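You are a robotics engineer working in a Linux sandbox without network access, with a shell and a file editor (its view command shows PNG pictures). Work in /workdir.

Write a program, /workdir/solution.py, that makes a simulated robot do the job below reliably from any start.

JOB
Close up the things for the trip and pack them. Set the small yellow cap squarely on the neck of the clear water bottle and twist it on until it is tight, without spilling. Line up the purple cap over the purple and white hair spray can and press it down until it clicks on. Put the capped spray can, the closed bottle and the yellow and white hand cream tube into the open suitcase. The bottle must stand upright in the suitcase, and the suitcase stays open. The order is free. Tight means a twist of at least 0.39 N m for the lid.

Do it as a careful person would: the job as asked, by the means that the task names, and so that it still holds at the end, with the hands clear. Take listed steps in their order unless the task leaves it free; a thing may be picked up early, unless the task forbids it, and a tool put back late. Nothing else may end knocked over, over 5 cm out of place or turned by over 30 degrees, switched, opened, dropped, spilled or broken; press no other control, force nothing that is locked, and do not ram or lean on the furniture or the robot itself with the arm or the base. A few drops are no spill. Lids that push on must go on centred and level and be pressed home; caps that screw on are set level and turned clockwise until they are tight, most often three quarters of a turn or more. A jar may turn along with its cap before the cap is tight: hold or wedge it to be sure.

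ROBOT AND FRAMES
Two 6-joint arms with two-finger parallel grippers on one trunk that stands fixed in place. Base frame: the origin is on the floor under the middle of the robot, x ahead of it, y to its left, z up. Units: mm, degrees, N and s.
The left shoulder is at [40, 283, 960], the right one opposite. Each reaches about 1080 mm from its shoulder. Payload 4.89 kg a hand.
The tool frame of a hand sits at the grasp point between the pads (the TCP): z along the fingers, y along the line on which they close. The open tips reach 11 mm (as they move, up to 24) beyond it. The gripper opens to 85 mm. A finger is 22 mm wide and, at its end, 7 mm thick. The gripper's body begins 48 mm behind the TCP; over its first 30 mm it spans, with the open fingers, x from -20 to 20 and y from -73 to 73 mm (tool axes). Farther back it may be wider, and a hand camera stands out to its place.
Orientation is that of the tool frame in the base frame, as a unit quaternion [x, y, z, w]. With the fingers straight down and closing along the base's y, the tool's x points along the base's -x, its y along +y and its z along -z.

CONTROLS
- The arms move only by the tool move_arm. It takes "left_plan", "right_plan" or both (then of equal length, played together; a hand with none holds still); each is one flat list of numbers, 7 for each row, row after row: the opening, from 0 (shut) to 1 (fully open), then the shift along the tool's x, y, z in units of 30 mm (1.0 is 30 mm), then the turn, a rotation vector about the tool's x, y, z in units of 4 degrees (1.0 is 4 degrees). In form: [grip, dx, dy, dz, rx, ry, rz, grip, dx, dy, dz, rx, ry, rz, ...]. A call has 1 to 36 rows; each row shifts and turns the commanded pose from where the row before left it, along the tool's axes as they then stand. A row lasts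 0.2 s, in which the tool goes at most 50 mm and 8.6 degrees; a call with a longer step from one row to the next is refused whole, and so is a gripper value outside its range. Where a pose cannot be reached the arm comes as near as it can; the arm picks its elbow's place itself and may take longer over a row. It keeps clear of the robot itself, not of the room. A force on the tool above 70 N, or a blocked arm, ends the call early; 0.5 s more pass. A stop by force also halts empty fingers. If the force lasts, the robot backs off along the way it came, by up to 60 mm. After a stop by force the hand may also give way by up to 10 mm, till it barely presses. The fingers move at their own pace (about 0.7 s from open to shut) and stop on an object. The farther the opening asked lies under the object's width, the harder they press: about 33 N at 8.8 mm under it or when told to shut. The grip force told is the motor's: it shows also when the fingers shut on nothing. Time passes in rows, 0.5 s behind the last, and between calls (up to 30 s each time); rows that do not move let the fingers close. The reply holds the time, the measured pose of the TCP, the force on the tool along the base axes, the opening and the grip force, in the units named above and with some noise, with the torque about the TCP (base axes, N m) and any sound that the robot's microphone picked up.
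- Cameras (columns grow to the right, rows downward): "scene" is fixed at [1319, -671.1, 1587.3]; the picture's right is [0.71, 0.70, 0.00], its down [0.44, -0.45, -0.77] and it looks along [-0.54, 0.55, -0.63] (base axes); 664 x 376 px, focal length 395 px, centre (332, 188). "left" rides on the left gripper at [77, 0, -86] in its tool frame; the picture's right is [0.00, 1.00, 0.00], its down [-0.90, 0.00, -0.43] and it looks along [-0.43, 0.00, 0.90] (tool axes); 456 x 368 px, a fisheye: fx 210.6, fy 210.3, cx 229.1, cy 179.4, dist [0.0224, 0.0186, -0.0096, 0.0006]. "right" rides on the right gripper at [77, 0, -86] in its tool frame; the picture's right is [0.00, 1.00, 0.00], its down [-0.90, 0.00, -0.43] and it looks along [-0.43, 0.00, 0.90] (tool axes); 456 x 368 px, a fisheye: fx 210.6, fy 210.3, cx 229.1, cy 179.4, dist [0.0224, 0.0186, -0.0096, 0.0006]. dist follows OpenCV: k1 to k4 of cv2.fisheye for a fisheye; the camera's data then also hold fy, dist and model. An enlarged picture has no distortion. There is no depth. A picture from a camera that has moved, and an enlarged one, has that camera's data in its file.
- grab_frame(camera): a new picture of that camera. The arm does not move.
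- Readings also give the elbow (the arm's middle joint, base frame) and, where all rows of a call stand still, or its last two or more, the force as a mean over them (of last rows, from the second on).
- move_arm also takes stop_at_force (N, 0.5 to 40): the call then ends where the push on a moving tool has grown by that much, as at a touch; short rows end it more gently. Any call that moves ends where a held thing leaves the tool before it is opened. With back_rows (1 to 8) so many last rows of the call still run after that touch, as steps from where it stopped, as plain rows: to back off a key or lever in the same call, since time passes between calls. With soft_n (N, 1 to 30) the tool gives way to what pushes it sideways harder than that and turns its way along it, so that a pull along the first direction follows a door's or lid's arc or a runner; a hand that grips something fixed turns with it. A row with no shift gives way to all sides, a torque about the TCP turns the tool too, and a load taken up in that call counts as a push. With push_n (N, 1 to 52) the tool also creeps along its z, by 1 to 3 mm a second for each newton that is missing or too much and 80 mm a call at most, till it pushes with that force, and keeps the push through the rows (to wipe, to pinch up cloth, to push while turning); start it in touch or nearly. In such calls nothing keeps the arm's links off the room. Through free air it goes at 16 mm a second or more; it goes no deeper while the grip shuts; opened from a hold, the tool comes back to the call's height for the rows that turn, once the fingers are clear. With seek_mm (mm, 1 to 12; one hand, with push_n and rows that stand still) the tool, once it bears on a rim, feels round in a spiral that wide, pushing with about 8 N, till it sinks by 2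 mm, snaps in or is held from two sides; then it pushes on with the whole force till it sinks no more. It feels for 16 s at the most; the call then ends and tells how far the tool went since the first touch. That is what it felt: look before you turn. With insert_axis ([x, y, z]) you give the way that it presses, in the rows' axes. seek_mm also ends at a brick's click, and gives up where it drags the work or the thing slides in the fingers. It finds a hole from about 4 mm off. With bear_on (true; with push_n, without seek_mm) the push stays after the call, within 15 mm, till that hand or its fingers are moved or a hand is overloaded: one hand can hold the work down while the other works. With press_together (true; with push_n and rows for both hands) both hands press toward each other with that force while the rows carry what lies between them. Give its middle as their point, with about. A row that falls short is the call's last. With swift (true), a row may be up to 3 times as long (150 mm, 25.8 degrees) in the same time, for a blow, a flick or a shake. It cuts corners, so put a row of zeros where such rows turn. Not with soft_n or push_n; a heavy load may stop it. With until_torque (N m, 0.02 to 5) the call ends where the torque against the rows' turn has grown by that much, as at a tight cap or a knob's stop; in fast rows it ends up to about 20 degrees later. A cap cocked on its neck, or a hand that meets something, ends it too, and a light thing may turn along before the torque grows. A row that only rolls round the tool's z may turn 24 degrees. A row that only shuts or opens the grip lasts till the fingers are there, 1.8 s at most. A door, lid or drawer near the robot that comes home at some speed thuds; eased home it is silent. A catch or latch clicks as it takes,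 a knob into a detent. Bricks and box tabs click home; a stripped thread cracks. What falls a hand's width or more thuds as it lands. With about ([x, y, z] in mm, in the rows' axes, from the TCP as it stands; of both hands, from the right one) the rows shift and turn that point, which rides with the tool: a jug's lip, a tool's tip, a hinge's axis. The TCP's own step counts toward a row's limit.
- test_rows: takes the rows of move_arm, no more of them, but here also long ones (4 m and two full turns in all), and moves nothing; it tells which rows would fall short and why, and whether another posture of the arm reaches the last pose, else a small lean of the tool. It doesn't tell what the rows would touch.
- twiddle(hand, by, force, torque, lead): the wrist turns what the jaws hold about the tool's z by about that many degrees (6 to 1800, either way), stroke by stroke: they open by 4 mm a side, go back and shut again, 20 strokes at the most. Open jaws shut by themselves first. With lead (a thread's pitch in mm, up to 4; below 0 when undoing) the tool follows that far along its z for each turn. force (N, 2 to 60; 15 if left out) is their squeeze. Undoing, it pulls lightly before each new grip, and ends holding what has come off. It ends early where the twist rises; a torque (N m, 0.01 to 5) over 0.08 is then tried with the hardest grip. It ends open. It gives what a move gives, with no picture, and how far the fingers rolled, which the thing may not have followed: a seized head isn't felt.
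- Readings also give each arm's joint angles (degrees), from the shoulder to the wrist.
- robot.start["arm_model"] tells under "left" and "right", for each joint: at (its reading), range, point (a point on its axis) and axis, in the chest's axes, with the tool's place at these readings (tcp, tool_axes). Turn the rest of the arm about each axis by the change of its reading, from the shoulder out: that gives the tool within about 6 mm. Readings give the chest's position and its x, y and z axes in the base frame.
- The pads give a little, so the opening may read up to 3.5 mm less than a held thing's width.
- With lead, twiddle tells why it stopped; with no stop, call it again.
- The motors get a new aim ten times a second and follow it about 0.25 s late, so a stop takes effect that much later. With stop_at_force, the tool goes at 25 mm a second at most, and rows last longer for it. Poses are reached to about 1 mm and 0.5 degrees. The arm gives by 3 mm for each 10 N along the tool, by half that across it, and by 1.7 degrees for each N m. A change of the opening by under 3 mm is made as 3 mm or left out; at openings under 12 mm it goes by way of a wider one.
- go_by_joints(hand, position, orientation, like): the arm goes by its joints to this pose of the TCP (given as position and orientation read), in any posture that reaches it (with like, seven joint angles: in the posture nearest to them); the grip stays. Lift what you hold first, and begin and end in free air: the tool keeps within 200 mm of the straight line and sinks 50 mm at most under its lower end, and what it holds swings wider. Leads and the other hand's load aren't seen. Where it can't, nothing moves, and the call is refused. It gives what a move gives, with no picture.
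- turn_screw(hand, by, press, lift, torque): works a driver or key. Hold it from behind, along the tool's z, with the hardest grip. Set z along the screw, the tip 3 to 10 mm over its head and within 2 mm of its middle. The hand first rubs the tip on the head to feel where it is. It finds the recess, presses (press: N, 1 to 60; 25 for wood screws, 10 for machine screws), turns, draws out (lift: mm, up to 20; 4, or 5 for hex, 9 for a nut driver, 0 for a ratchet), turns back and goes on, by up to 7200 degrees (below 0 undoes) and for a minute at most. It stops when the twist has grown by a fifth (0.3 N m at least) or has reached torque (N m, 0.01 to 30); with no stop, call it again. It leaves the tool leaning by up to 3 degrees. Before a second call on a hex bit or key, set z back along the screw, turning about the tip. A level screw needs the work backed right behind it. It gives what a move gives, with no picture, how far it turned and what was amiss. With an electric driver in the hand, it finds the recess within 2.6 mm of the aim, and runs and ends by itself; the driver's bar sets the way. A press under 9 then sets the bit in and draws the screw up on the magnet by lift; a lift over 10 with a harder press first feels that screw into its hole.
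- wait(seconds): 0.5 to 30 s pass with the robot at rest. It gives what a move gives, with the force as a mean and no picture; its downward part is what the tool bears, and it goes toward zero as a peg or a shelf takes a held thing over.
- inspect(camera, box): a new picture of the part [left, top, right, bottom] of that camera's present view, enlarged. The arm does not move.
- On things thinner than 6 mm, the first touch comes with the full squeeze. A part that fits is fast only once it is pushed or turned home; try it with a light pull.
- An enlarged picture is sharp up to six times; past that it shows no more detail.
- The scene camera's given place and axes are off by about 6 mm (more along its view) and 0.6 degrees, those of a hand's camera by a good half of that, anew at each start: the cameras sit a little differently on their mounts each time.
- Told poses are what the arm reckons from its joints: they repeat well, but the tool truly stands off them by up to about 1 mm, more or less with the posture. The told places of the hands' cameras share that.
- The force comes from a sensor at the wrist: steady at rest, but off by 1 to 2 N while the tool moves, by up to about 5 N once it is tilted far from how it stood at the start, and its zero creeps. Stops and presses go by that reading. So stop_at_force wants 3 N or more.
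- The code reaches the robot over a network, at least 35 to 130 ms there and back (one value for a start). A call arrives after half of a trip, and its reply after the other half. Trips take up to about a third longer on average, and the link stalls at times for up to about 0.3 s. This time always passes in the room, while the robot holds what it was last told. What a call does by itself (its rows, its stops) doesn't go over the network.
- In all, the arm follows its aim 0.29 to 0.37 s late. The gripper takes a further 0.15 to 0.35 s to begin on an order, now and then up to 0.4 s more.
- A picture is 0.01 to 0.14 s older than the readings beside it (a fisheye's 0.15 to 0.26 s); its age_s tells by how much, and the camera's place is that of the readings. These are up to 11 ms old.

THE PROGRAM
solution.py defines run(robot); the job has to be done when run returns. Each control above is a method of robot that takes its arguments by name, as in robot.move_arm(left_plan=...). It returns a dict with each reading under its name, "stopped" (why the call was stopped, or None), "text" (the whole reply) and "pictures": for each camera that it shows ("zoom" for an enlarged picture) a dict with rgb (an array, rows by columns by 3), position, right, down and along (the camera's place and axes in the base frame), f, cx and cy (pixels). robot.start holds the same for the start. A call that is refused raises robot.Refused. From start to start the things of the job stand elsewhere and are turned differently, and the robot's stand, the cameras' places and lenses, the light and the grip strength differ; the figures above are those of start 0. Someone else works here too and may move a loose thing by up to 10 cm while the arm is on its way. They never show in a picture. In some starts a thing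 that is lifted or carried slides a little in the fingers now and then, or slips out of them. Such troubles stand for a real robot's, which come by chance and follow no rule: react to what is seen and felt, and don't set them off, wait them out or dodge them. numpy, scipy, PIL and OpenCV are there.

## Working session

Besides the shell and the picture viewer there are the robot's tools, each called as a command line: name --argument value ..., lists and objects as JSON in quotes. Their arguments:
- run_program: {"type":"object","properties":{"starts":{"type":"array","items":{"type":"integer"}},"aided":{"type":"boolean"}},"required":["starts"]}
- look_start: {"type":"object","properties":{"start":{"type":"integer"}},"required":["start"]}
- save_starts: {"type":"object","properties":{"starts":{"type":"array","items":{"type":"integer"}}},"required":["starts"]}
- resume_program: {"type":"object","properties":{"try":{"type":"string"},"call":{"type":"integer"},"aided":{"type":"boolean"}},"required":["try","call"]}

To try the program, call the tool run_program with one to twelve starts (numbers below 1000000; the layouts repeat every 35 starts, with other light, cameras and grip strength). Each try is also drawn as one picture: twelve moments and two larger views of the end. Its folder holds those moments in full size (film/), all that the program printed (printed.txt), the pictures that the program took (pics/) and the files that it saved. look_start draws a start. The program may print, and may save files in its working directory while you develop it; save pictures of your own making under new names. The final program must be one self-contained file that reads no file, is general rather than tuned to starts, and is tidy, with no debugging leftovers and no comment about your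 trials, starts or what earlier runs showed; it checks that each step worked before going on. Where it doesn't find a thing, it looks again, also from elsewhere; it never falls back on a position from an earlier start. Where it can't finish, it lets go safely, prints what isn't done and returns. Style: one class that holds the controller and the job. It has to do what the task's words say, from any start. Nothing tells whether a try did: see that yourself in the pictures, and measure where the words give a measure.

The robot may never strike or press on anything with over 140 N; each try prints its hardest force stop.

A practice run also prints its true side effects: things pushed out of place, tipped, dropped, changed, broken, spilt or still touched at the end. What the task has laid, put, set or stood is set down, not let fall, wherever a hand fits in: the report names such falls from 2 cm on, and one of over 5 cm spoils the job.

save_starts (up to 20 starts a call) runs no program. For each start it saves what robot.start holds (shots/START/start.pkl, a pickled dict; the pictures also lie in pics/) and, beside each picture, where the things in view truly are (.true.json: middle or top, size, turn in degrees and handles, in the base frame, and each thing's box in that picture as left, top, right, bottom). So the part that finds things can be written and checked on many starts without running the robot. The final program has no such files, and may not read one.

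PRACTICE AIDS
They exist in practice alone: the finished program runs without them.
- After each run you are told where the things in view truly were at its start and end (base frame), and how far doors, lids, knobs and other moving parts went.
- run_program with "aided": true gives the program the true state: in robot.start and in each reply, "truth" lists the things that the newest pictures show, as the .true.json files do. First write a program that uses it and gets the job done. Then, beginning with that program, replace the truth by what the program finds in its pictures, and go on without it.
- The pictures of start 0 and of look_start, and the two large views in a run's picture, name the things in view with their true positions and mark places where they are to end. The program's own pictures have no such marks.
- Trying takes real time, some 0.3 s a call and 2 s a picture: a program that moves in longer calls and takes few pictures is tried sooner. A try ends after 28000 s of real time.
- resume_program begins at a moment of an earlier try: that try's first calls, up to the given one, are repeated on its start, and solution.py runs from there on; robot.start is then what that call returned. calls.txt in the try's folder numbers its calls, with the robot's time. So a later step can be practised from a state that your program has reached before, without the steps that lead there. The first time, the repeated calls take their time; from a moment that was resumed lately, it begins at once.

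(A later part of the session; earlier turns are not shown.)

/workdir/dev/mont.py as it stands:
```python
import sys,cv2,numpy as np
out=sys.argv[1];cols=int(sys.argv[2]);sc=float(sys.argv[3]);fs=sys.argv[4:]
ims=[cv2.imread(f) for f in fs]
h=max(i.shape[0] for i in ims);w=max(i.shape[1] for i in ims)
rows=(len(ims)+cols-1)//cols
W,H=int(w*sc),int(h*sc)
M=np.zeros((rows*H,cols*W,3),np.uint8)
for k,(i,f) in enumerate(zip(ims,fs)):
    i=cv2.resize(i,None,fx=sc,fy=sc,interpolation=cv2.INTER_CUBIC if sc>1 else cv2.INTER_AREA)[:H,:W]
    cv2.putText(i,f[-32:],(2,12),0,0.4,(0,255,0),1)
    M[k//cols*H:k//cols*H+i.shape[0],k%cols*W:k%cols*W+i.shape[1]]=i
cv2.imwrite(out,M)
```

View /workdir/view/a.png

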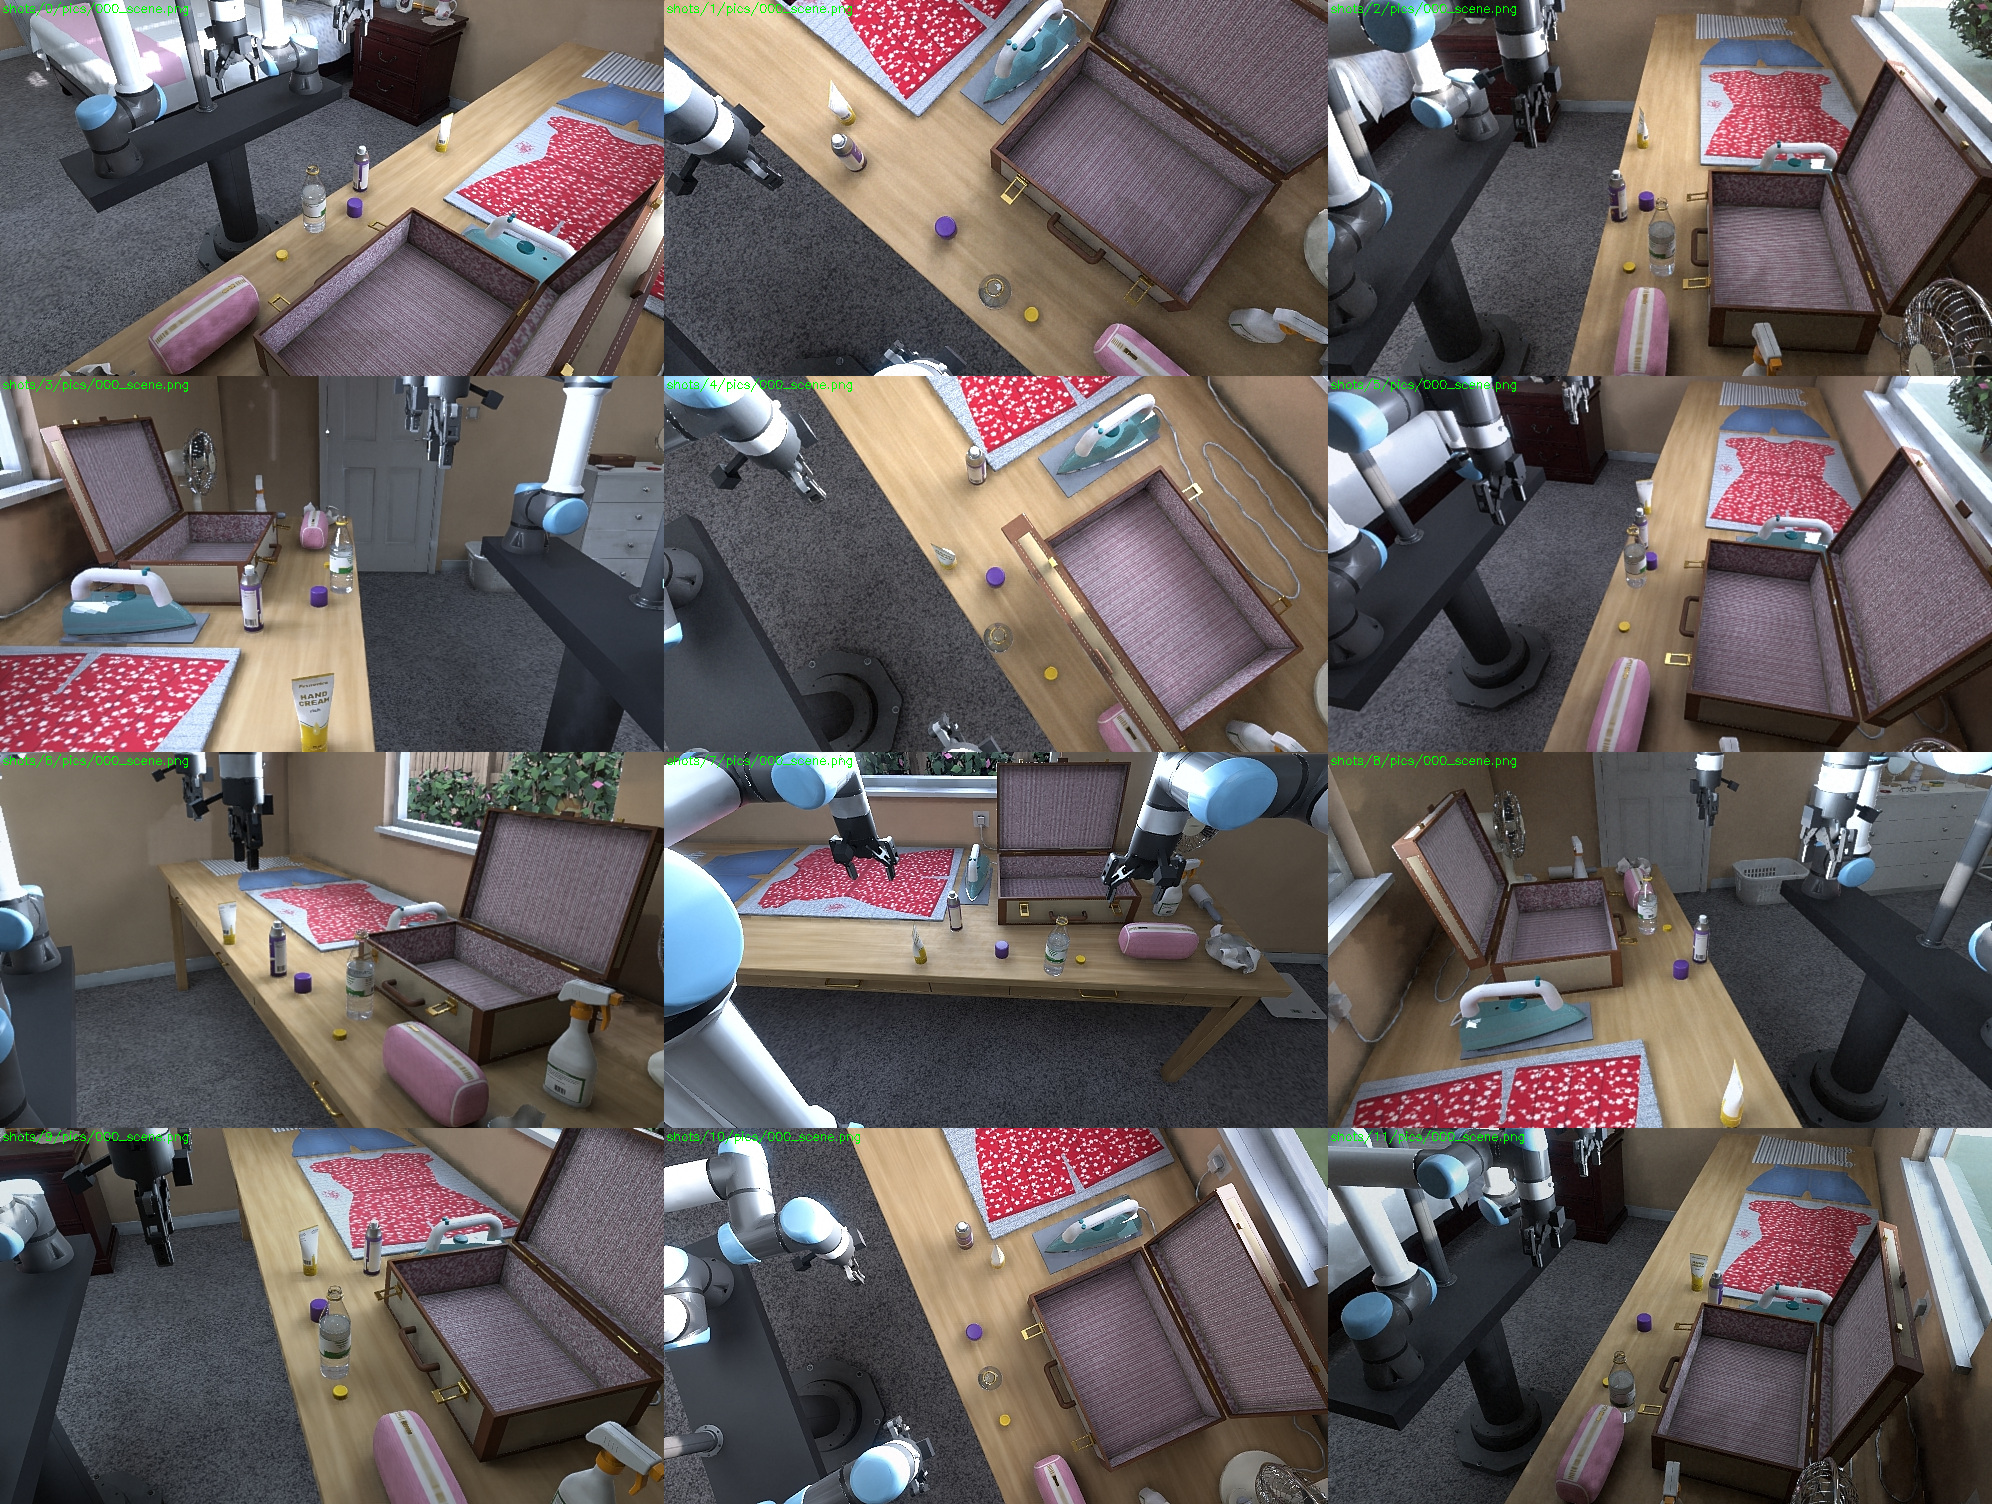

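```bash
cd /workdir; python3 dev/mont.py view/a.png 3 1 shots/{12,13,14,15,16,17,18,19,20,21,22,23}/pics/000_scene.png;  python3 dev/mont.py view/b.png 3 1 shots/{24,25,26,27,28,29,30,31,32,33,34,39}/pics/000_scene.png; cat shots/4/pics/*.true.json; echo; cat shots/7/pics/*scene.true.json
```

```text
{"time_s": 0.0, "things": [{"name": "water bottle", "centre": [631.0, -147.0, 886.0], "size": [64.0, 64.0, 213.0], "yaw": 178.0, "tilt": 0, "foot_top_z": [780.0, 993.0], "box": [51, 155, 110, 211]}, {"name": "hair spray can", "centre": [822.0, 227.0, 857.0], "size": [48.0, 48.0, 154.0], "yaw": -165.0, "tilt": 0, "foot_top_z": [780.0, 934.0], "box": [218, 215, 237, 258]}, {"name": "weekend case", "top": [995.0, -280.0, 786.0], "size": [318.0, 488.0], "yaw": 179.0}, {"name": "hand cream tube", "centre": [638.0, 80.0, 850.0], "size": [62.0, 40.0, 140.0], "yaw": -62.0, "tilt": 0, "foot_top_z": [780.0, 920.0], "box": [147, 159, 180, 197]}, {"name": "case lid", "centre": [756.0, -276.0, 1062.0], "handles": [[725.0, -275.0, 1233.0]], "moves": "turns", "axis": [-0.02, -1.0, 0.0], "pivot": [827.0, -277.0, 904.0], "now": 102.0, "shut_open": [0.0, 102.0], "box": [-18, 212, 152, 378]}, {"name": "hair spray button", "centre": [822.0, 227.0, 931.0], "handles": [[822.0, 227.0, 938.0]], "moves": "slides", "axis": [0.0, 0.0, -1.0], "now": -0.0, "shut_open": [0.0, 3.0], "box": [223, 253, 232, 262]}, {"name": "lid", "centre": [690.0, -280.0, 786.0], "size": [32.0, 32.0, 13.0], "yaw": 0.0, "tilt": 0, "foot_top_z": [780.0, 793.0]}]}{"time_s": 0.0, "things": [{"name": "water bottle", "centre": [631.0, -147.0, 886.0], "size": [64.0, 64.0, 213.0], "yaw": 178.0, "tilt": 0, "foot_top_z": [780.0, 993.0], "box": [267, 165, 308, 232]}, {"name": "hair spray can", "centre": [822.0, 227.0, 857.0], "size":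 [48.0, 48.0, 154.0], "yaw": -165.0, "tilt": 0, "foot_top_z": [780.0, 934.0], "box": [362, 218, 401, 261]}, {"name": "weekend case", "top": [995.0, -280.0, 786.0], "size": [318.0, 488.0], "yaw": 179.0}, {"name": "hand cream tube", "centre": [638.0, 80.0, 850.0], "size": [62.0, 40.0, 140.0], "yaw": -62.0, "tilt": 0, "foot_top_z": [780.0, 920.0], "box": [346, 171, 389, 210]}, {"name": "case lid", "centre": [756.0, -276.0, 1062.0], "handles": [[725.0, -275.0, 1233.0]], "moves": "turns", "axis": [-0.02, -1.0, 0.0], "pivot": [827.0, -277.0, 904.0], "now": 102.0, "shut_open": [0.0, 102.0], "box": [52, 234, 412, 374]}, {"name": "hair spray button", "centre": [822.0, 227.0, 931.0], "handles": [[822.0, 227.0, 938.0]], "moves": "slides", "axis": [0.0, 0.0, -1.0], "now": -0.0, "shut_open": [0.0, 3.0], "box": [391, 250, 400, 259]}, {"name": "lid", "centre": [690.0, -280.0, 786.0], "size": [32.0, 32.0, 13.0], "yaw": 0.0, "tilt": 0, "foot_top_z": [780.0, 793.0], "box": [222, 191, 234, 202]}]}{"time_s": 0.0, "things": [{"name": "water bottle", "centre": [631.0, -147.0, 886.0], "size": [64.0, 64.0, 213.0], "yaw": 178.0, "tilt": 0, "foot_top_z": [780.0, 993.0], "box": [319, 246, 349, 278]}, {"name": "hair spray can", "centre": [822.0, 227.0, 857.0], "size": [48.0, 48.0, 154.0], "yaw": -165.0, "tilt": 0, "foot_top_z": [780.0, 934.0], "box": [301, 71, 323, 110]}, {"name": "weekend case", "top": [995.0, -280.0, 786.0], "size": [318.0, 488.0], "yaw": 179.0}, {"name": "hand cream tube", "centre": [638.0, 80.0, 850.0], "size": [62.0, 40.0, 140.0], "yaw": -62.0, "tilt": 0, "foot_top_z": [780.0, 920.0], "box": [267, 167, 293, 194]}, {"name": "case lid", "centre": [756.0, -276.0, 1062.0], "handles": [[725.0, -275.0, 1233.0]], "moves": "turns", "axis": [-0.02, -1.0, 0.0], "pivot": [827.0, -277.0,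 904.0], "now": 102.0, "shut_open": [0.0, 102.0], "box": [337, 137, 528, 376]}, {"name": "hair spray button", "centre": [822.0, 227.0, 931.0], "handles": [[822.0, 227.0, 938.0]], "moves": "slides", "axis": [0.0, 0.0, -1.0], "now": -0.0, "shut_open": [0.0, 3.0], "box": [306, 70, 315, 81]}, {"name": "lid", "centre": [690.0, -280.0, 786.0], "size": [32.0, 32.0, 13.0], "yaw": 0.0, "tilt": 0, "foot_top_z": [780.0, 793.0], "box": [380, 291, 394, 304]}]}
{"time_s": 0.0, "things": [{"name": "water bottle", "centre": [650.0, -138.0, 886.0], "size": [64.0, 64.0, 213.0], "yaw": -123.0, "tilt": 0, "foot_top_z": [780.0, 993.0], "box": [379, 163, 406, 224]}, {"name": "hair spray can", "centre": [838.0, 205.0, 857.0], "size": [48.0, 48.0, 154.0], "yaw": 48.0, "tilt": 0, "foot_top_z": [780.0, 934.0], "box": [283, 142, 299, 180]}, {"name": "weekend case", "top": [1038.0, -189.0, 786.0], "size": [318.0, 488.0], "yaw": 4.0}, {"name": "hand cream tube", "centre": [666.0, 296.0, 850.0], "size": [62.0, 40.0, 140.0], "yaw": 7.0, "tilt": 0, "foot_top_z": [780.0, 920.0], "box": [248, 170, 263, 213]}, {"name": "hair spray button", "centre": [838.0, 205.0, 931.0], "handles": [[838.0, 205.0, 938.0]], "moves": "slides", "axis": [0.0, 0.0, -1.0], "now": -0.0, "shut_open": [0.0, 3.0], "box": [285, 139, 291, 145]}, {"name": "lid", "centre": [690.0, -230.0, 786.0], "size": [32.0, 32.0, 13.0], "yaw": 0.0, "tilt": 0, "foot_top_z": [780.0, 793.0], "box": [411, 203, 422, 213]}, {"name": "right hasp", "centre": [843.0, -362.0, 873.0], "handles": [[832.0, -363.0, 870.0]], "moves": "turns", "axis": [0.07, -1.0, 0.0], "pivot": [878.0, -360.0, 879.0], "now": 100.0, "shut_open": [0.0, 100.0], "box": [447, 151, 459, 164]}, {"name": "wash bag", "centre": [750.0, -480.0, 822.0], "corners": [[789.0, -375.0, 830.0], [711.0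, -376.0, 830.0], [711.0, -585.0, 830.0], [789.0, -584.0, 830.0]], "top_z": 883.0, "box": [454, 171, 535, 207]}, {"name": "left hasp", "centre": [822.0, -43.0, 873.0], "handles": [[811.0, -44.0, 870.0]], "moves": "turns", "axis": [0.07, -1.0, 0.0], "pivot": [857.0, -41.0, 879.0], "now": 100.0, "shut_open": [0.0, 100.0], "box": [356, 152, 365, 165]}]}
```

View /workdir/view/a.png

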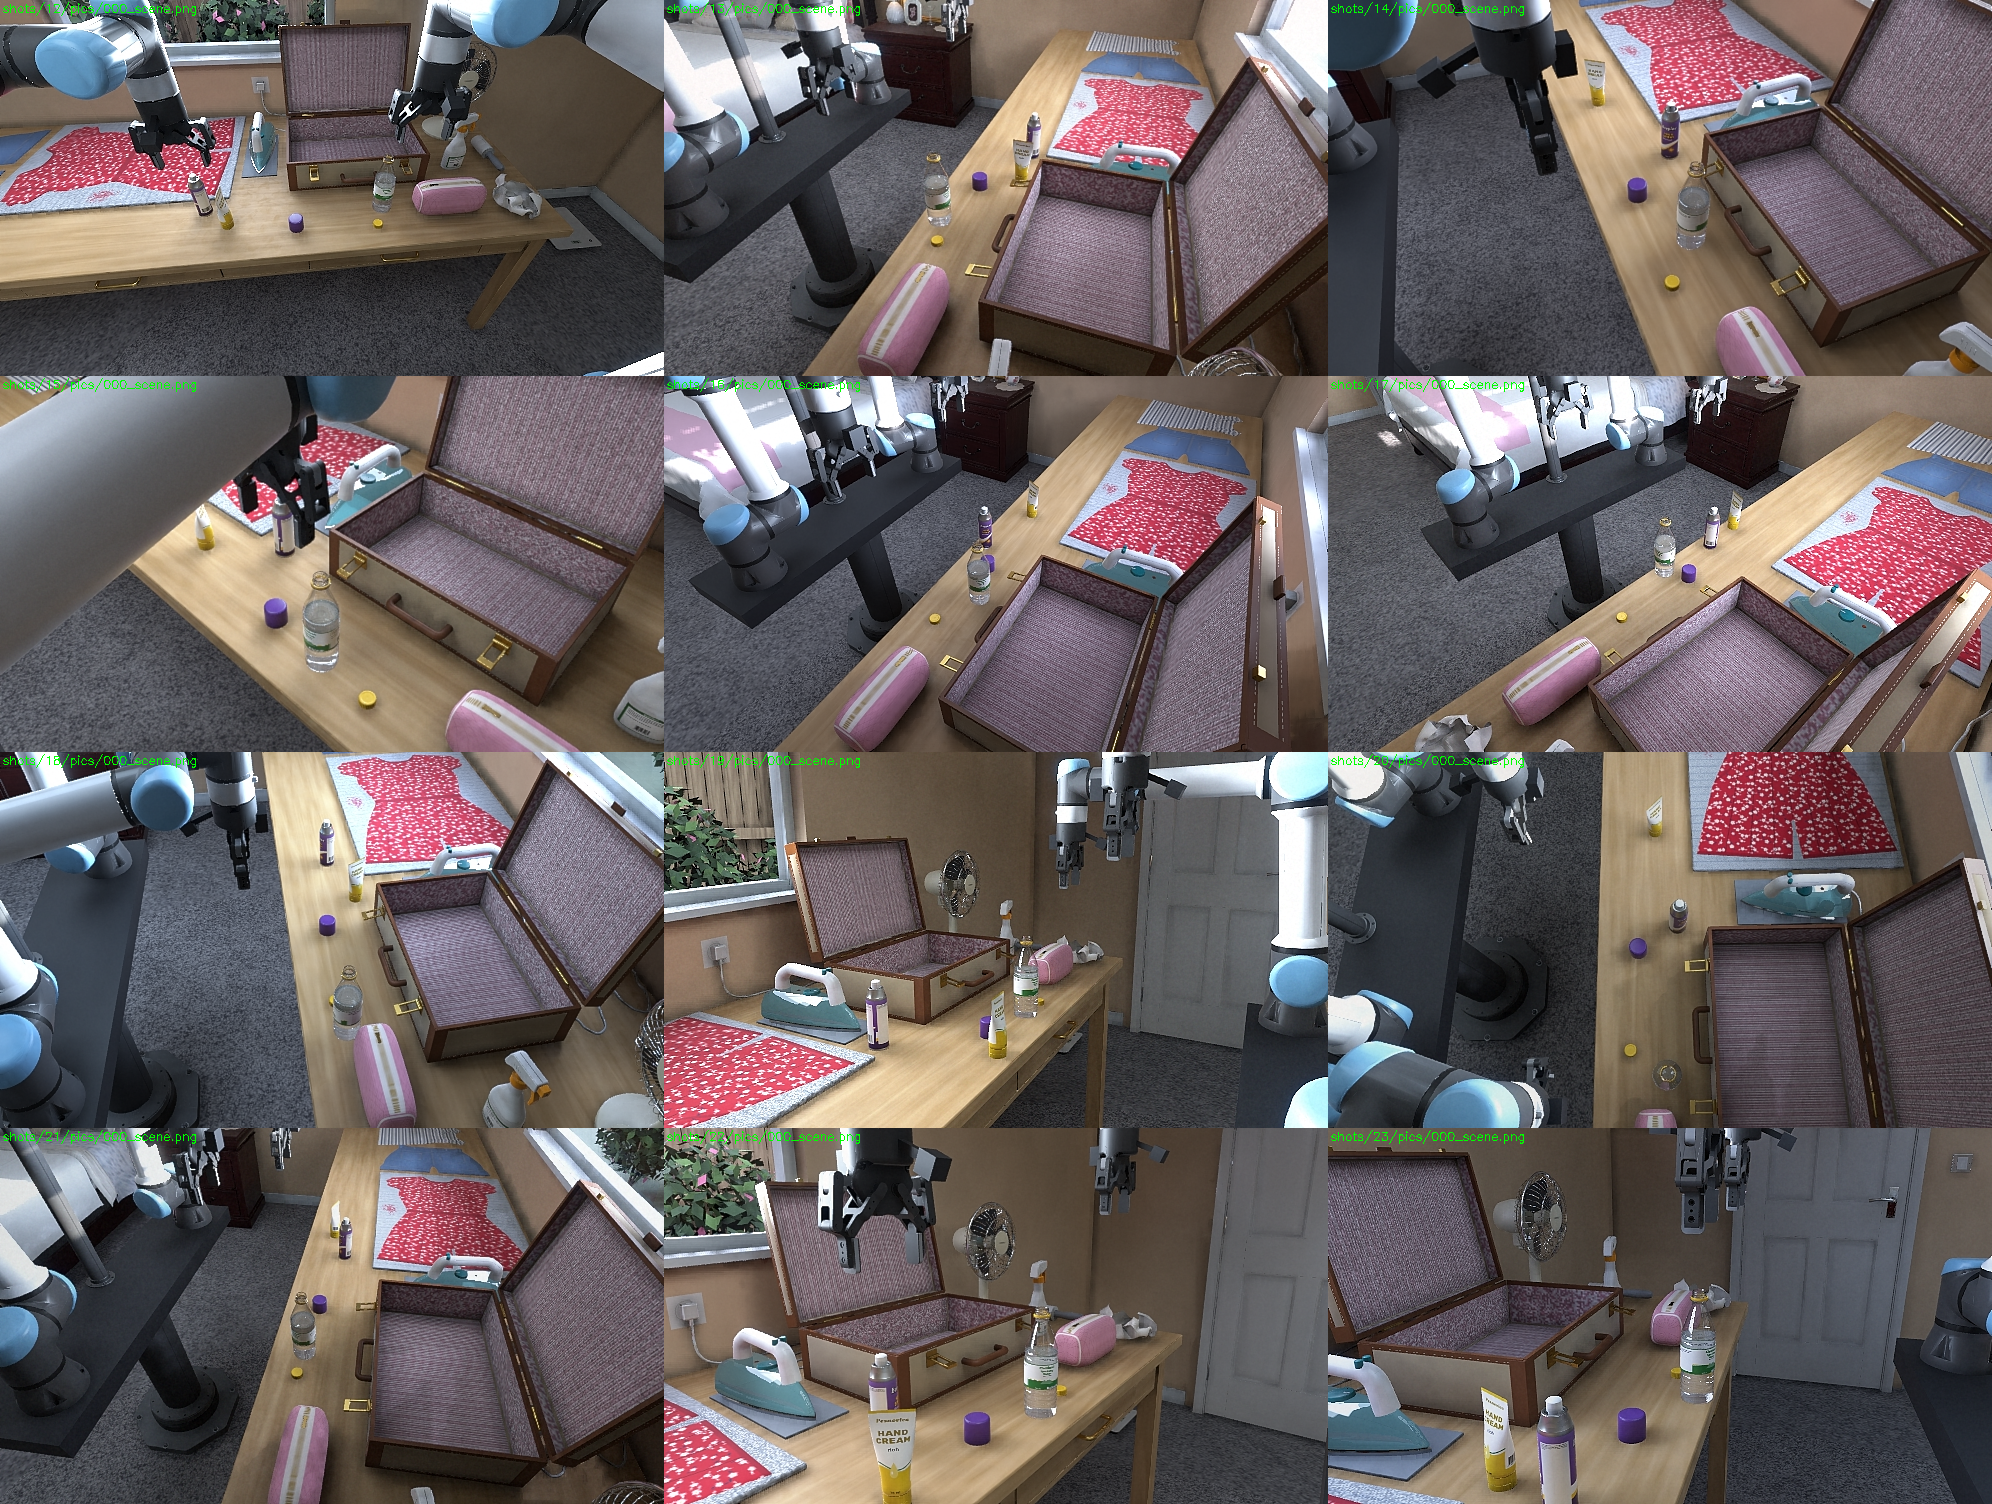

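View /workdir/view/b.png

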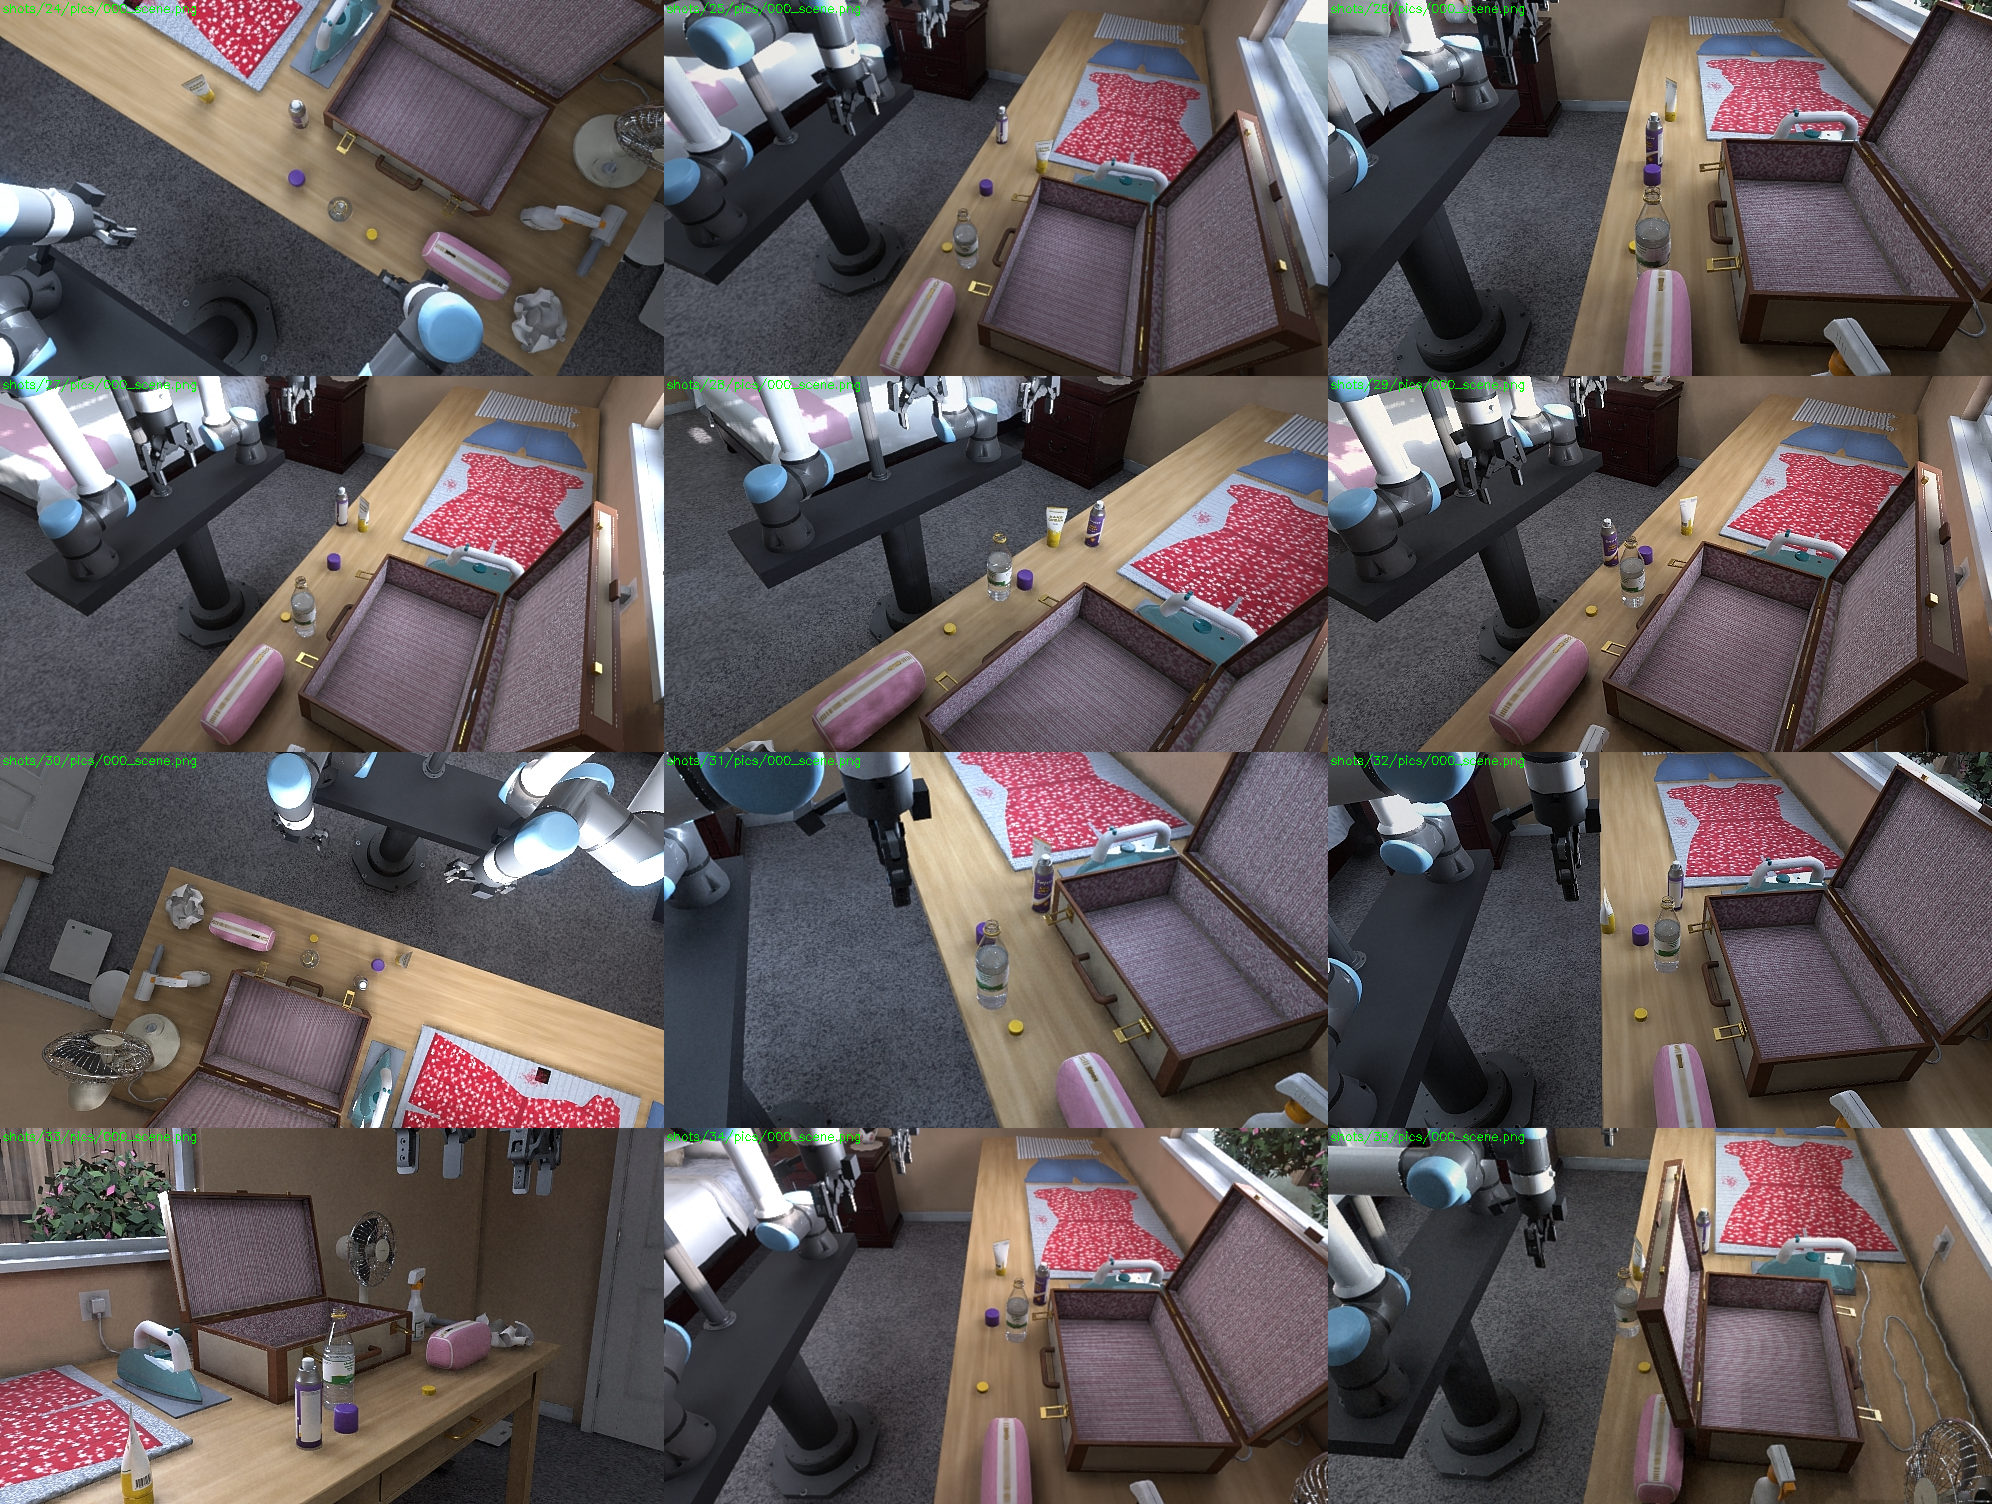

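```bash
cd /workdir
cat > dev/base.py <<'E'
import time, pickle, json
import numpy as np, cv2
from scipy.spatial.transform import Rotation as Rot
def ori(head,tilt,roll=0):
    return (Rot.from_euler('z',head,degrees=True)*Rot.from_euler('y',180-tilt,degrees=True)*Rot.from_euler('z',roll,degrees=True))
class B:
    def __init__(s,robot):
        s.r=robot; s.last=robot.start; s.truth={}
        s.grip={'left':1.0,'right':1.0}
        s.n=0
        s.note(robot.start)
    def note(s,r):
        if 'left_position' in r: s.last=r
        for t in r.get('truth',[]) or []:
            k=t['name']
            if k=='lid' and t['size'][0]>40: k='cap'
            s.truth[k]=t
        return r
    def pose(s,h):
        return np.array(s.last[h+'_position'],float),Rot.from_quat(s.last[h+'_orientation'])
    def rows(s,h,p,R,step=40,rstep=8,g=None,frm=None):
        p0,R0=frm or s.pose(h)
        p=np.array(p,float)
        rv=(R0.inv()*R).as_rotvec(degrees=True)
        n=int(max(1,np.ceil(np.linalg.norm(p-p0)/step),np.ceil(np.linalg.norm(rv)/rstep)))
        out=[];Rc=R0
        for i in range(n):
            d=Rc.inv().apply((p-p0)/n)
            out.append([s.grip[h] if g is None else g,*(d/30),*(rv/n/4)])
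            Rc=Rc*Rot.from_rotvec(rv/n,degrees=True)
        return out
    def send(s,h,rows,**kw):
        for i in range(0,len(rows),36):
            t=time.time()
            r=s.note(s.r.move_arm(**{h+'_plan':[float(v) for row in rows[i:i+36] for v in row]},**kw))
            s.say(h,r,time.time()-t)
        return r
    def say(s,h,r,dt=0):
        print(f"t={r['time']} rt={dt:.1f} {h} p={r[h+'_position']} F={r[h+'_contact_force']} T={r[h+'_ft_torque']} w={r[h+'_gripper_width']} g={r[h+'_grip_force']} q={r[h+'_joint angles']} stop={r['stopped']}")
        ex=[l for l in r['text'].split('\n') if not l.startswith(('time','left_','right_','chest'))]
        if ex: print('   ',ex)
    def go(s,h,p,R,step=40,rstep=8,**kw):
        return s.send(h,s.rows(h,p,R,step,rstep),**kw)
    def setgrip(s,h,w):
        s.grip[h]=w/85
        return s.send(h,[[w/85,0,0,0,0,0,0]])
    def project(s,pic,P):
        d=np.atleast_2d(P)-pic['position']
        x,y,z=d@pic['right'],d@pic['down'],d@pic['along']
        if pic.get('model')=='fisheye':
            r=np.hypot(x,y)+1e-9;th=np.arctan2(r,z);k=pic['dist']
            td=th*(1+k[0]*th**2+k[1]*th**4+k[2]*th**6+k[3]*th**8)
            return np.c_[pic['cx']+pic['f']*td*x/r,pic['cy']+pic['fy']*td*y/r]
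        return np.c_[pic['cx']+pic['f']*x/z,pic['cy']+pic['f']*y/z]
    def keep(s,pic,name):
        s.n+=1
        pickle.dump((dict(pic),{k:v for k,v in s.last.items() if k not in('pictures','truth')},dict(s.truth)),open(f'{s.n:03d}_{name}.pkl','wb'))
        cv2.imwrite(f'{s.n:03d}_{name}.png',pic['rgb'][...,::-1])
    def frame(s,cam,name='f'):
        t=time.time();r=s.note(s.r.grab_frame(camera=cam));pic=r['pictures'][cam];s.keep(pic,name);s.pic=pic
        print('frame',round(time.time()-t,1));return pic
    def zoom(s,cam,P,size,name='z',pic=None):
        pic=pic or s.pic
        u=s.project(pic,P)[0];dist=np.linalg.norm(np.array(P)-pic['position']);hw=size/2/dist*pic['f']
        H,W=pic['rgb'].shape[:2]
        box=[int(max(0,u[0]-hw)),int(max(0,u[1]-hw)),int(min(W,u[0]+hw)),int(min(H,u[1]+hw))]
        t=time.time();r=s.note(s.r.inspect(camera=cam,box=box));z=r['pictures']['zoom'];s.keep(z,name)
        print('zoom',box,z['rgb'].shape,z['f'],z['cx'],z['cy'],round(time.time()-t,1));return z
E
cat > dev/e1.py <<'E'
def run(robot):
    b=B(robot)
    print(robot.start['truth'])
    r=b.go('right',[560,-150,1050],ori(0,20))
    print(r.keys(),r['pictures'].keys(),r['text'])
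    b.go('right',[500,-141,1000],ori(0,45))
    b.frame('right')
    b.zoom('right',[717,-141,886],260,'bottle')
    b.zoom('right',[717,-141,980],70,'neck')
    b.zoom('right',[740,-280,786],70,'lid')
    b.zoom('right',[760,-20,800],90,'cap')
    b.zoom('right',[696,76,857],200,'can')
    b.go('left',[560,300,950],ori(0,45))
    b.frame('left')
    b.zoom('left',[755,448,850],200,'tube')
    b.zoom('left',[696,76,857],200,'can')
    b.zoom('left',[696,76,915],80,'cantop')
    b.go('right',[600,-141,1150],ori(0,0))
    b.go('right',[717,-141,1060],ori(0,0))
    b.frame('right')
    b.zoom('right',[717,-141,980],80,'neck')
    b.go('right',[800,-250,1150],ori(0,40))
    b.frame('right')
    p=b.frame('scene')
    print(b.r.inspect(camera='scene',box=[150,0,290,100])['text'])
    print(b.r.test_rows(right_plan=[1,0,0,10,0,0,0]))
    print(b.r.wait(seconds=0.5))
E
cat dev/base.py dev/e1.py > solution.py
```

```text
(no output)
```

run_program --starts '[0]' --aided true

```text
start 0: the program ran to its end; ended at 13 s after 23 calls; force stops 0; side effects: none; picture: runs/004_start0/film.png
truly, at the start (base frame, mm): water bottle middle [717.0, -141.0, 886.0], turned 151.0 degrees; hair spray can middle [696.0, 76.0, 857.0], turned -143.0 degrees; weekend case top [1100.0, -250.0, 786.0], turned 0.0 degrees; hand cream tube middle [755.0, 448.0, 850.0], turned -97.0 degrees; hair spray button middle [696.0, 76.0, 931.0], slid to -0.0 (shut 0.0, open 3.0); lid middle [740.0, -280.0, 786.0], turned 0.0 degrees
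truly, at the end (base frame, mm): water bottle middle [717.0, -141.0, 886.0], turned 151.0 degrees; hair spray can middle [696.0, 76.0, 857.0], turned -143.0 degrees; weekend case top [1100.0, -250.0, 786.0], turned 0.0 degrees; hand cream tube middle [755.0, 448.0, 850.0], turned -97.0 degrees; hair spray button middle [696.0, 76.0, 931.0], slid to -0.0 (shut 0.0, open 3.0); left hasp middle [894.0, -90.0, 873.0], turned to 100.0 degrees (shut 0.0, open 100.0); right hasp middle [894.0, -410.0, 873.0], turned to 100.0 degrees (shut 0.0, open 100.0); lid middle [740.0, -280.0, 786.0], turned 0.0 degrees; lid middle [760.0, -20.0, 801.0], turned 0.0 degrees; wash bag middle [800.0, -530.0, 822.0]; weekend case middle [1076.0, -250.0, 842.0], turned 0.0 degrees
truly, parts that move: hair spray button slides from 0 (shut) to 3 (open) mm: -0 at the start, -0 to -0 on the way, -0 at the end; left hasp turns from 0 (shut) to 100 (open) degrees: 100 at the start, 100 to 100 on the way, 100 at the end; right hasp turns from 0 (shut) to 100 (open) degrees: 100 at the start, 100 to 100 on the way, 100 at the end
, 'left_mean force': [0.72, -1.73, -0.7], 'left_ft_torque': [0.23, -0.07, 0.28], 'left_gripper_width': 85.1, 'left_grip_force': 0.1, 'left_joint angles': [-2.6, 5.8, 0.0, 141.8, 192.3, 88.1, -2.0], 'left_elbow': [102.9, 414.9, 1383.0], 'right_position': [799.6, -249.6, 1149.8], 'right_orientation': [-0.002, 0.94, 0.001, 0.341], 'right_contact_force': [1.9, -0.2, 0.1], 'right_mean force': [1.96, -0.28, -0.24], 'right_ft_torque': [0.05, 0.21, 0.01], 'right_gripper_width': 85.1, 'right_grip_force': 0.1, 'right_joint angles': [3.4, 18.6, 0.0, 84.9, 143.3, 92.0, 2.5], 'right_elbow': [195.0, -404.9, 1363.1], 'chest position': [-0.4, 0.1, 960.1], 'chest axes': [[1.0, 0.0, 0.0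], [0.0, 1.0, 0.0], [0.0, 0.0, 1.0]], 'truth': [{'name': 'water bottle', 'centre': [717.0, -141.0, 886.0], 'size': [64.0, 64.0, 213.0], 'yaw': 151.0, 'tilt': 0, 'foot_top_z': [780.0, 993.0]}, {'name': 'hair spray can', 'centre': [696.0, 76.0, 857.0], 'size': [48.0, 48.0, 154.0], 'yaw': -143.0, 'tilt': 0, 'foot_top_z': [780.0, 934.0]}, {'name': 'weekend case', 'top': [1100.0, -250.0, 786.0], 'size': [318.0, 488.0], 'yaw': 0.0}, {'name': 'hand cream tube', 'centre': [755.0, 448.0, 850.0], 'size': [62.0, 40.0, 140.0], 'yaw': -97.0, 'tilt': 0, 'foot_top_z': [780.0, 920.0]}, {'name': 'hair spray button', 'centre': [696.0, 76.0, 931.0], 'handles': [[696.0, 76.0, 938.0]], 'moves': 'slides', 'axis': [0.0, 0.0, -1.0], 'now': -0.0, 'shut_open': [0.0, 3.0]}, {'name': 'left hasp', 'centre': [894.0, -90.0, 873.0], 'handles': [[883.0, -90.0, 870.0]], 'moves': 'turns', 'axis': [0.0, -1.0, 0.0], 'pivot': [929.0, -90.0, 879.0], 'now': 100.0, 'shut_open': [0.0, 100.0]}, {'name': 'right hasp', 'centre': [894.0, -410.0, 873.0], 'handles': [[883.0, -410.0, 870.0]], 'moves': 'turns', 'axis': [0.0, -1.0, 0.0], 'pivot': [929.0, -410.0, 879.0], 'now': 100.0, 'shut_open': [0.0, 100.0]}, {'name': 'lid', 'centre': [740.0, -280.0, 786.0], 'size': [32.0, 32.0, 13.0], 'yaw': 0.0, 'tilt': 0, 'foot_top_z': [780.0, 793.0]}, {'name': 'lid', 'centre': [760.0, -20.0, 801.0], 'size': [48.0, 48.0, 43.0], 'yaw': 0.0, 'tilt': 0, 'foot_top_z': [780.0, 823.0]}, {'name': 'wash bag', 'centre': [800.0, -530.0, 822.0], 'corners': [[839.0, -425.0, 830.0], [761.0, -426.0, 830.0], [761.0, -635.0, 830.0], [839.0, -634.0, 830.0]], 'top_z': 883.0}, {'name': 'weekend case', 'centre': [1076.0, -250.0, 842.0], 'size': [378.0, 500.0, 125.0], 'yaw': 0.0, 'tilt': 0, 'foot_top_z': [780.0, 905.0], 'handles': [[900.0, -250.0, 840.0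]]}], 'pictures': {}}
```

```bash
cd /workdir; ls runs/004_start0 runs/004_start0/pics | tr '\n' ' '; cut -c1-420 runs/004_start0/printed.txt | head -70; cat runs/004_start0/calls.txt | cut -c1-150 | head -8
```

```text
runs/004_start0: 001_f.pkl 001_f.png 002_bottle.pkl 002_bottle.png 003_neck.pkl 003_neck.png 004_lid.pkl 004_lid.png 005_cap.pkl 005_cap.png 006_can.pkl 006_can.png 007_f.pkl 007_f.png 008_tube.pkl 008_tube.png 009_can.pkl 009_can.png 010_cantop.pkl 010_cantop.png 011_f.pkl 011_f.png 012_neck.pkl 012_neck.png 013_f.pkl 013_f.png 014_f.pkl 014_f.png calls.txt film film.png pics printed.txt solution.py  runs/004_start0/pics: 000_left.json 000_left.png 000_right.json 000_right.png 000_scene.json 000_scene.png 003_right.json 003_right.png 004_zoom.json 004_zoom.png 005_zoom.json 005_zoom.png 006_zoom.json 006_zoom.png 007_zoom.json 007_zoom.png 008_zoom.json 008_zoom.png 011_left.json 011_left.png 012_zoom.json 012_zoom.png 013_zoom.json 013_zoom.png 014_zoom.json 014_zoom.png 017_right.json 017_right.png 018_zoom.json 018_zoom.png 021_right.json 021_right.png 022_scene.json 022_scene.png 023_zoom.json 023_zoom.png [{'name': 'water bottle', 'centre': [717.0, -141.0, 886.0], 'size': [64.0, 64.0, 213.0], 'yaw': 151.0, 'tilt': 0, 'foot_top_z': [780.0, 993.0]}, {'name': 'hair spray can', 'centre': [696.0, 76.0, 857.0], 'size': [48.0, 48.0, 154.0], 'yaw': -143.0, 'tilt': 0, 'foot_top_z': [780.0, 934.0]}, {'name': 'weekend case', 'top': [1100.0, -250.0, 786.0], 'size': [318.0, 488.0], 'yaw': 0.0}, {'name': 'hand cream tube', 'centre'
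t=1.5 rt=1.9 right p=[560.1, -150.1, 1050.5] F=[1.1, -0.2, 0.5] T=[0.04, 0.15, 0.01] w=85.1 g=0.0 q=[17.2, 2.5, 0.0, 108.3, 129.7, 95.8, 16.4] stop=None
    ["right joints allow a turn about the tool's z of: [150.0, -190.0]"]
dict_keys(['stopped', 'text', 'time', 'left_position', 'left_orientation', 'left_contact_force', 'left_ft_torque', 'left_gripper_width', 'left_grip_force', 'left_joint angles', 'left_elbow', 'right_position', 'right_orientation', 'right_contact_force', 'right_ft_torque', 'right_gripper_width', 'right_grip_force', 'right_joint angles', 'right_elbow', "right joints allow a turn about the tool's z of", 'chest position',
left_position: [517.2, 217.0, 1186.4]
left_orientation: [0.0, 1.0, 0.0, 0.001]
left_contact_force: [0.9, -0.2, -0.3]
left_ft_torque: [0.02, 0.12, -0.01]
left_gripper_width: 85.1
left_grip_force: 0.0
left_joint angles: [8.4, -1.1, 0.0, 84.8, 83.8, 90.0, 8.4]
left_elbow: [51.1, 413.9, 1385.2]
right_position: [560.1, -150.1, 1050.5]
right_orientation: [0.002, 0.985, 0.0, 0.172]
right_contact_force: [1.1, -0.2, 0.5]
right_ft_torque: [0.04, 0.15, 0.01]
right_gripper_width: 85.1
right_grip_force: 0.0
right_joint angles: [17.2, 2.5, 0.0, 108.3, 129.7, 95.8, 16.4]
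right_elbow: [74.8, -408.1, 1385.1]
right joints allow a turn about the tool's z of: [150.0, -190.0]
chest position: [-0.4, 0.1, 960.1]
chest axes: [[1.0, 0.0, 0.0], [0.0, 1.0, 0.0], [0.0, 0.0, 1.0]]
t=2.9 rt=1.8 right p=[499.7, -140.7, 999.0] F=[2.8, -0.4, 0.1] T=[0.08, 0.3, 0.04] w=85.1 g=0.0 q=[25.9, 2.3, 0.0, 133.8, 178.4, 108.0, 18.7] stop=None
    ["right joints allow a turn about the tool's z of: [150.0, -190.0]"]
frame 0.9
zoom [151, 100, 306, 255] (456, 456, 3) 565.8 229.7 233.9 0.7
zoom [206, 212, 250, 256] (456, 456, 3) 1701.1 237.4 -229.2 0.7
zoom [143, 118, 177, 152] (456, 456, 3) 1701.1 821.1 610.9 0.5
zoom [265, 124, 308, 167] (456, 456, 3) 1701.1 -259.6 518.1 0.5
zoom [296, 108, 399, 211] (456, 456, 3) 622.4 -204.8 307.6 0.7
t=5.5 rt=2.4 left p=[559.5, 300.6, 950.2] F=[0.4, -2.1, -0.5] T=[0.28, -0.07, 0.33] w=85.1 g=0.1 q=[-2.6, 5.7, 0.0, 141.9, 192.3, 88.0, -2.0] stop=None
    ["left joints allow a turn about the tool's z of: [170.0, -170.0]"]
frame 1.4
zoom [260, 124, 377, 241] (456, 456, 3) 642.7 -95.1 215.6 0.7
zoom [21, 114, 141, 234] (456, 456, 3) 432.2 647.1 245.9 0.7
zoom [49, 186, 99, 236] (456, 456, 3) 1030.2 1178.2 24.1 0.6
t=7.7 rt=2.2 right p=[600.0, -141.5, 1150.6] F=[0.2, -0.1, -0.4] T=[0.02, 0.03, -0.01] w=85.1 g=0.0 q=[14.5, 13.7, 0.0, 73.4, 87.1, 90.0, 14.5] stop=None
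    ["right joints allow a turn about the tool's z of: [160.0, -190.0]"]
t=9.2 rt=1.9 right p=[717.3, -141.4, 1060.1] F=[0.2, 0.7, 0.0] T=[-0.09, 0.03, -0.01] w=85.1 g=0.1 q=[12.1, 29.7, 0.0, 64.3, 93.9, 89.8, 12.1] stop=None
    ["right joints allow a turn about the tool's z of: [160.0, -180.0]"]
frame 0.7
zoom [183, 132, 275, 223] (456, 456, 3) 1012.6 228.4 237.4 0.9
t=11.3 rt=2.8 right p=[799.6, -249.6, 1149.5] F=[1.8, -0.3, -0.4] T=[0.07, 0.16, 0.03] w=85.1 g=0.2 q=[3.4, 18.6, 0.0, 85.0, 143.4, 92.0, 2.5] stop=None
    ["right joints allow a turn about the tool's z of: [170.0, -170.0]"]
frame 1.0
frame 0.7
3.76 times; it has an f, cx and cy of its own
{'stopped': None, 'text': 'every row is in reach', 'every row is in reach': '', 'truth': [{'name': 'water bottle', 'centre': [717.0, -141.0, 886.0], 'size': [64.0, 64.0, 213.0], 'yaw': 151.0, 'tilt': 0, 'foot_top_z': [780.0, 993.0]}, {'name': 'hair spray can', 'centre': [696.0, 76.0, 857.0], 'size': [48.0, 48.0, 154.0], 'yaw': -143.0, 'tilt': 0, 'foot_top_z': [780.0, 934.0]}, {'name': 'weekend case', 'top': [1100.0, 
{'stopped': None, 'text': 'time: 12.7\nleft_position: [559.7, 300.6, 950.1]\nleft_orientation: [0.002, 0.925, -0.001, 0.38]\nleft_contact_force: [0.7, -1.7, -0.9]\nleft_mean force: [0.72, -1.73, -0.7]\nleft_ft_torque: [0.23, -0.07, 0.28]\nleft_gripper_width: 85.1\nleft_grip_force: 0.1\nleft_joint angles: [-2.6, 5.8, 0.0, 141.8, 192.3, 88.1, -2.0]\nleft_elbow: [102.9, 414.9, 1383.0]\nright_position: [799.6, -249.6, 11
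1 1.5 s move_arm
2 2.9 s move_arm
3 3.0 s grab_frame
4 3.1 s inspect
5 3.2 s inspect
6 3.3 s inspect
7 3.4 s inspect
8 3.4 s inspect
```

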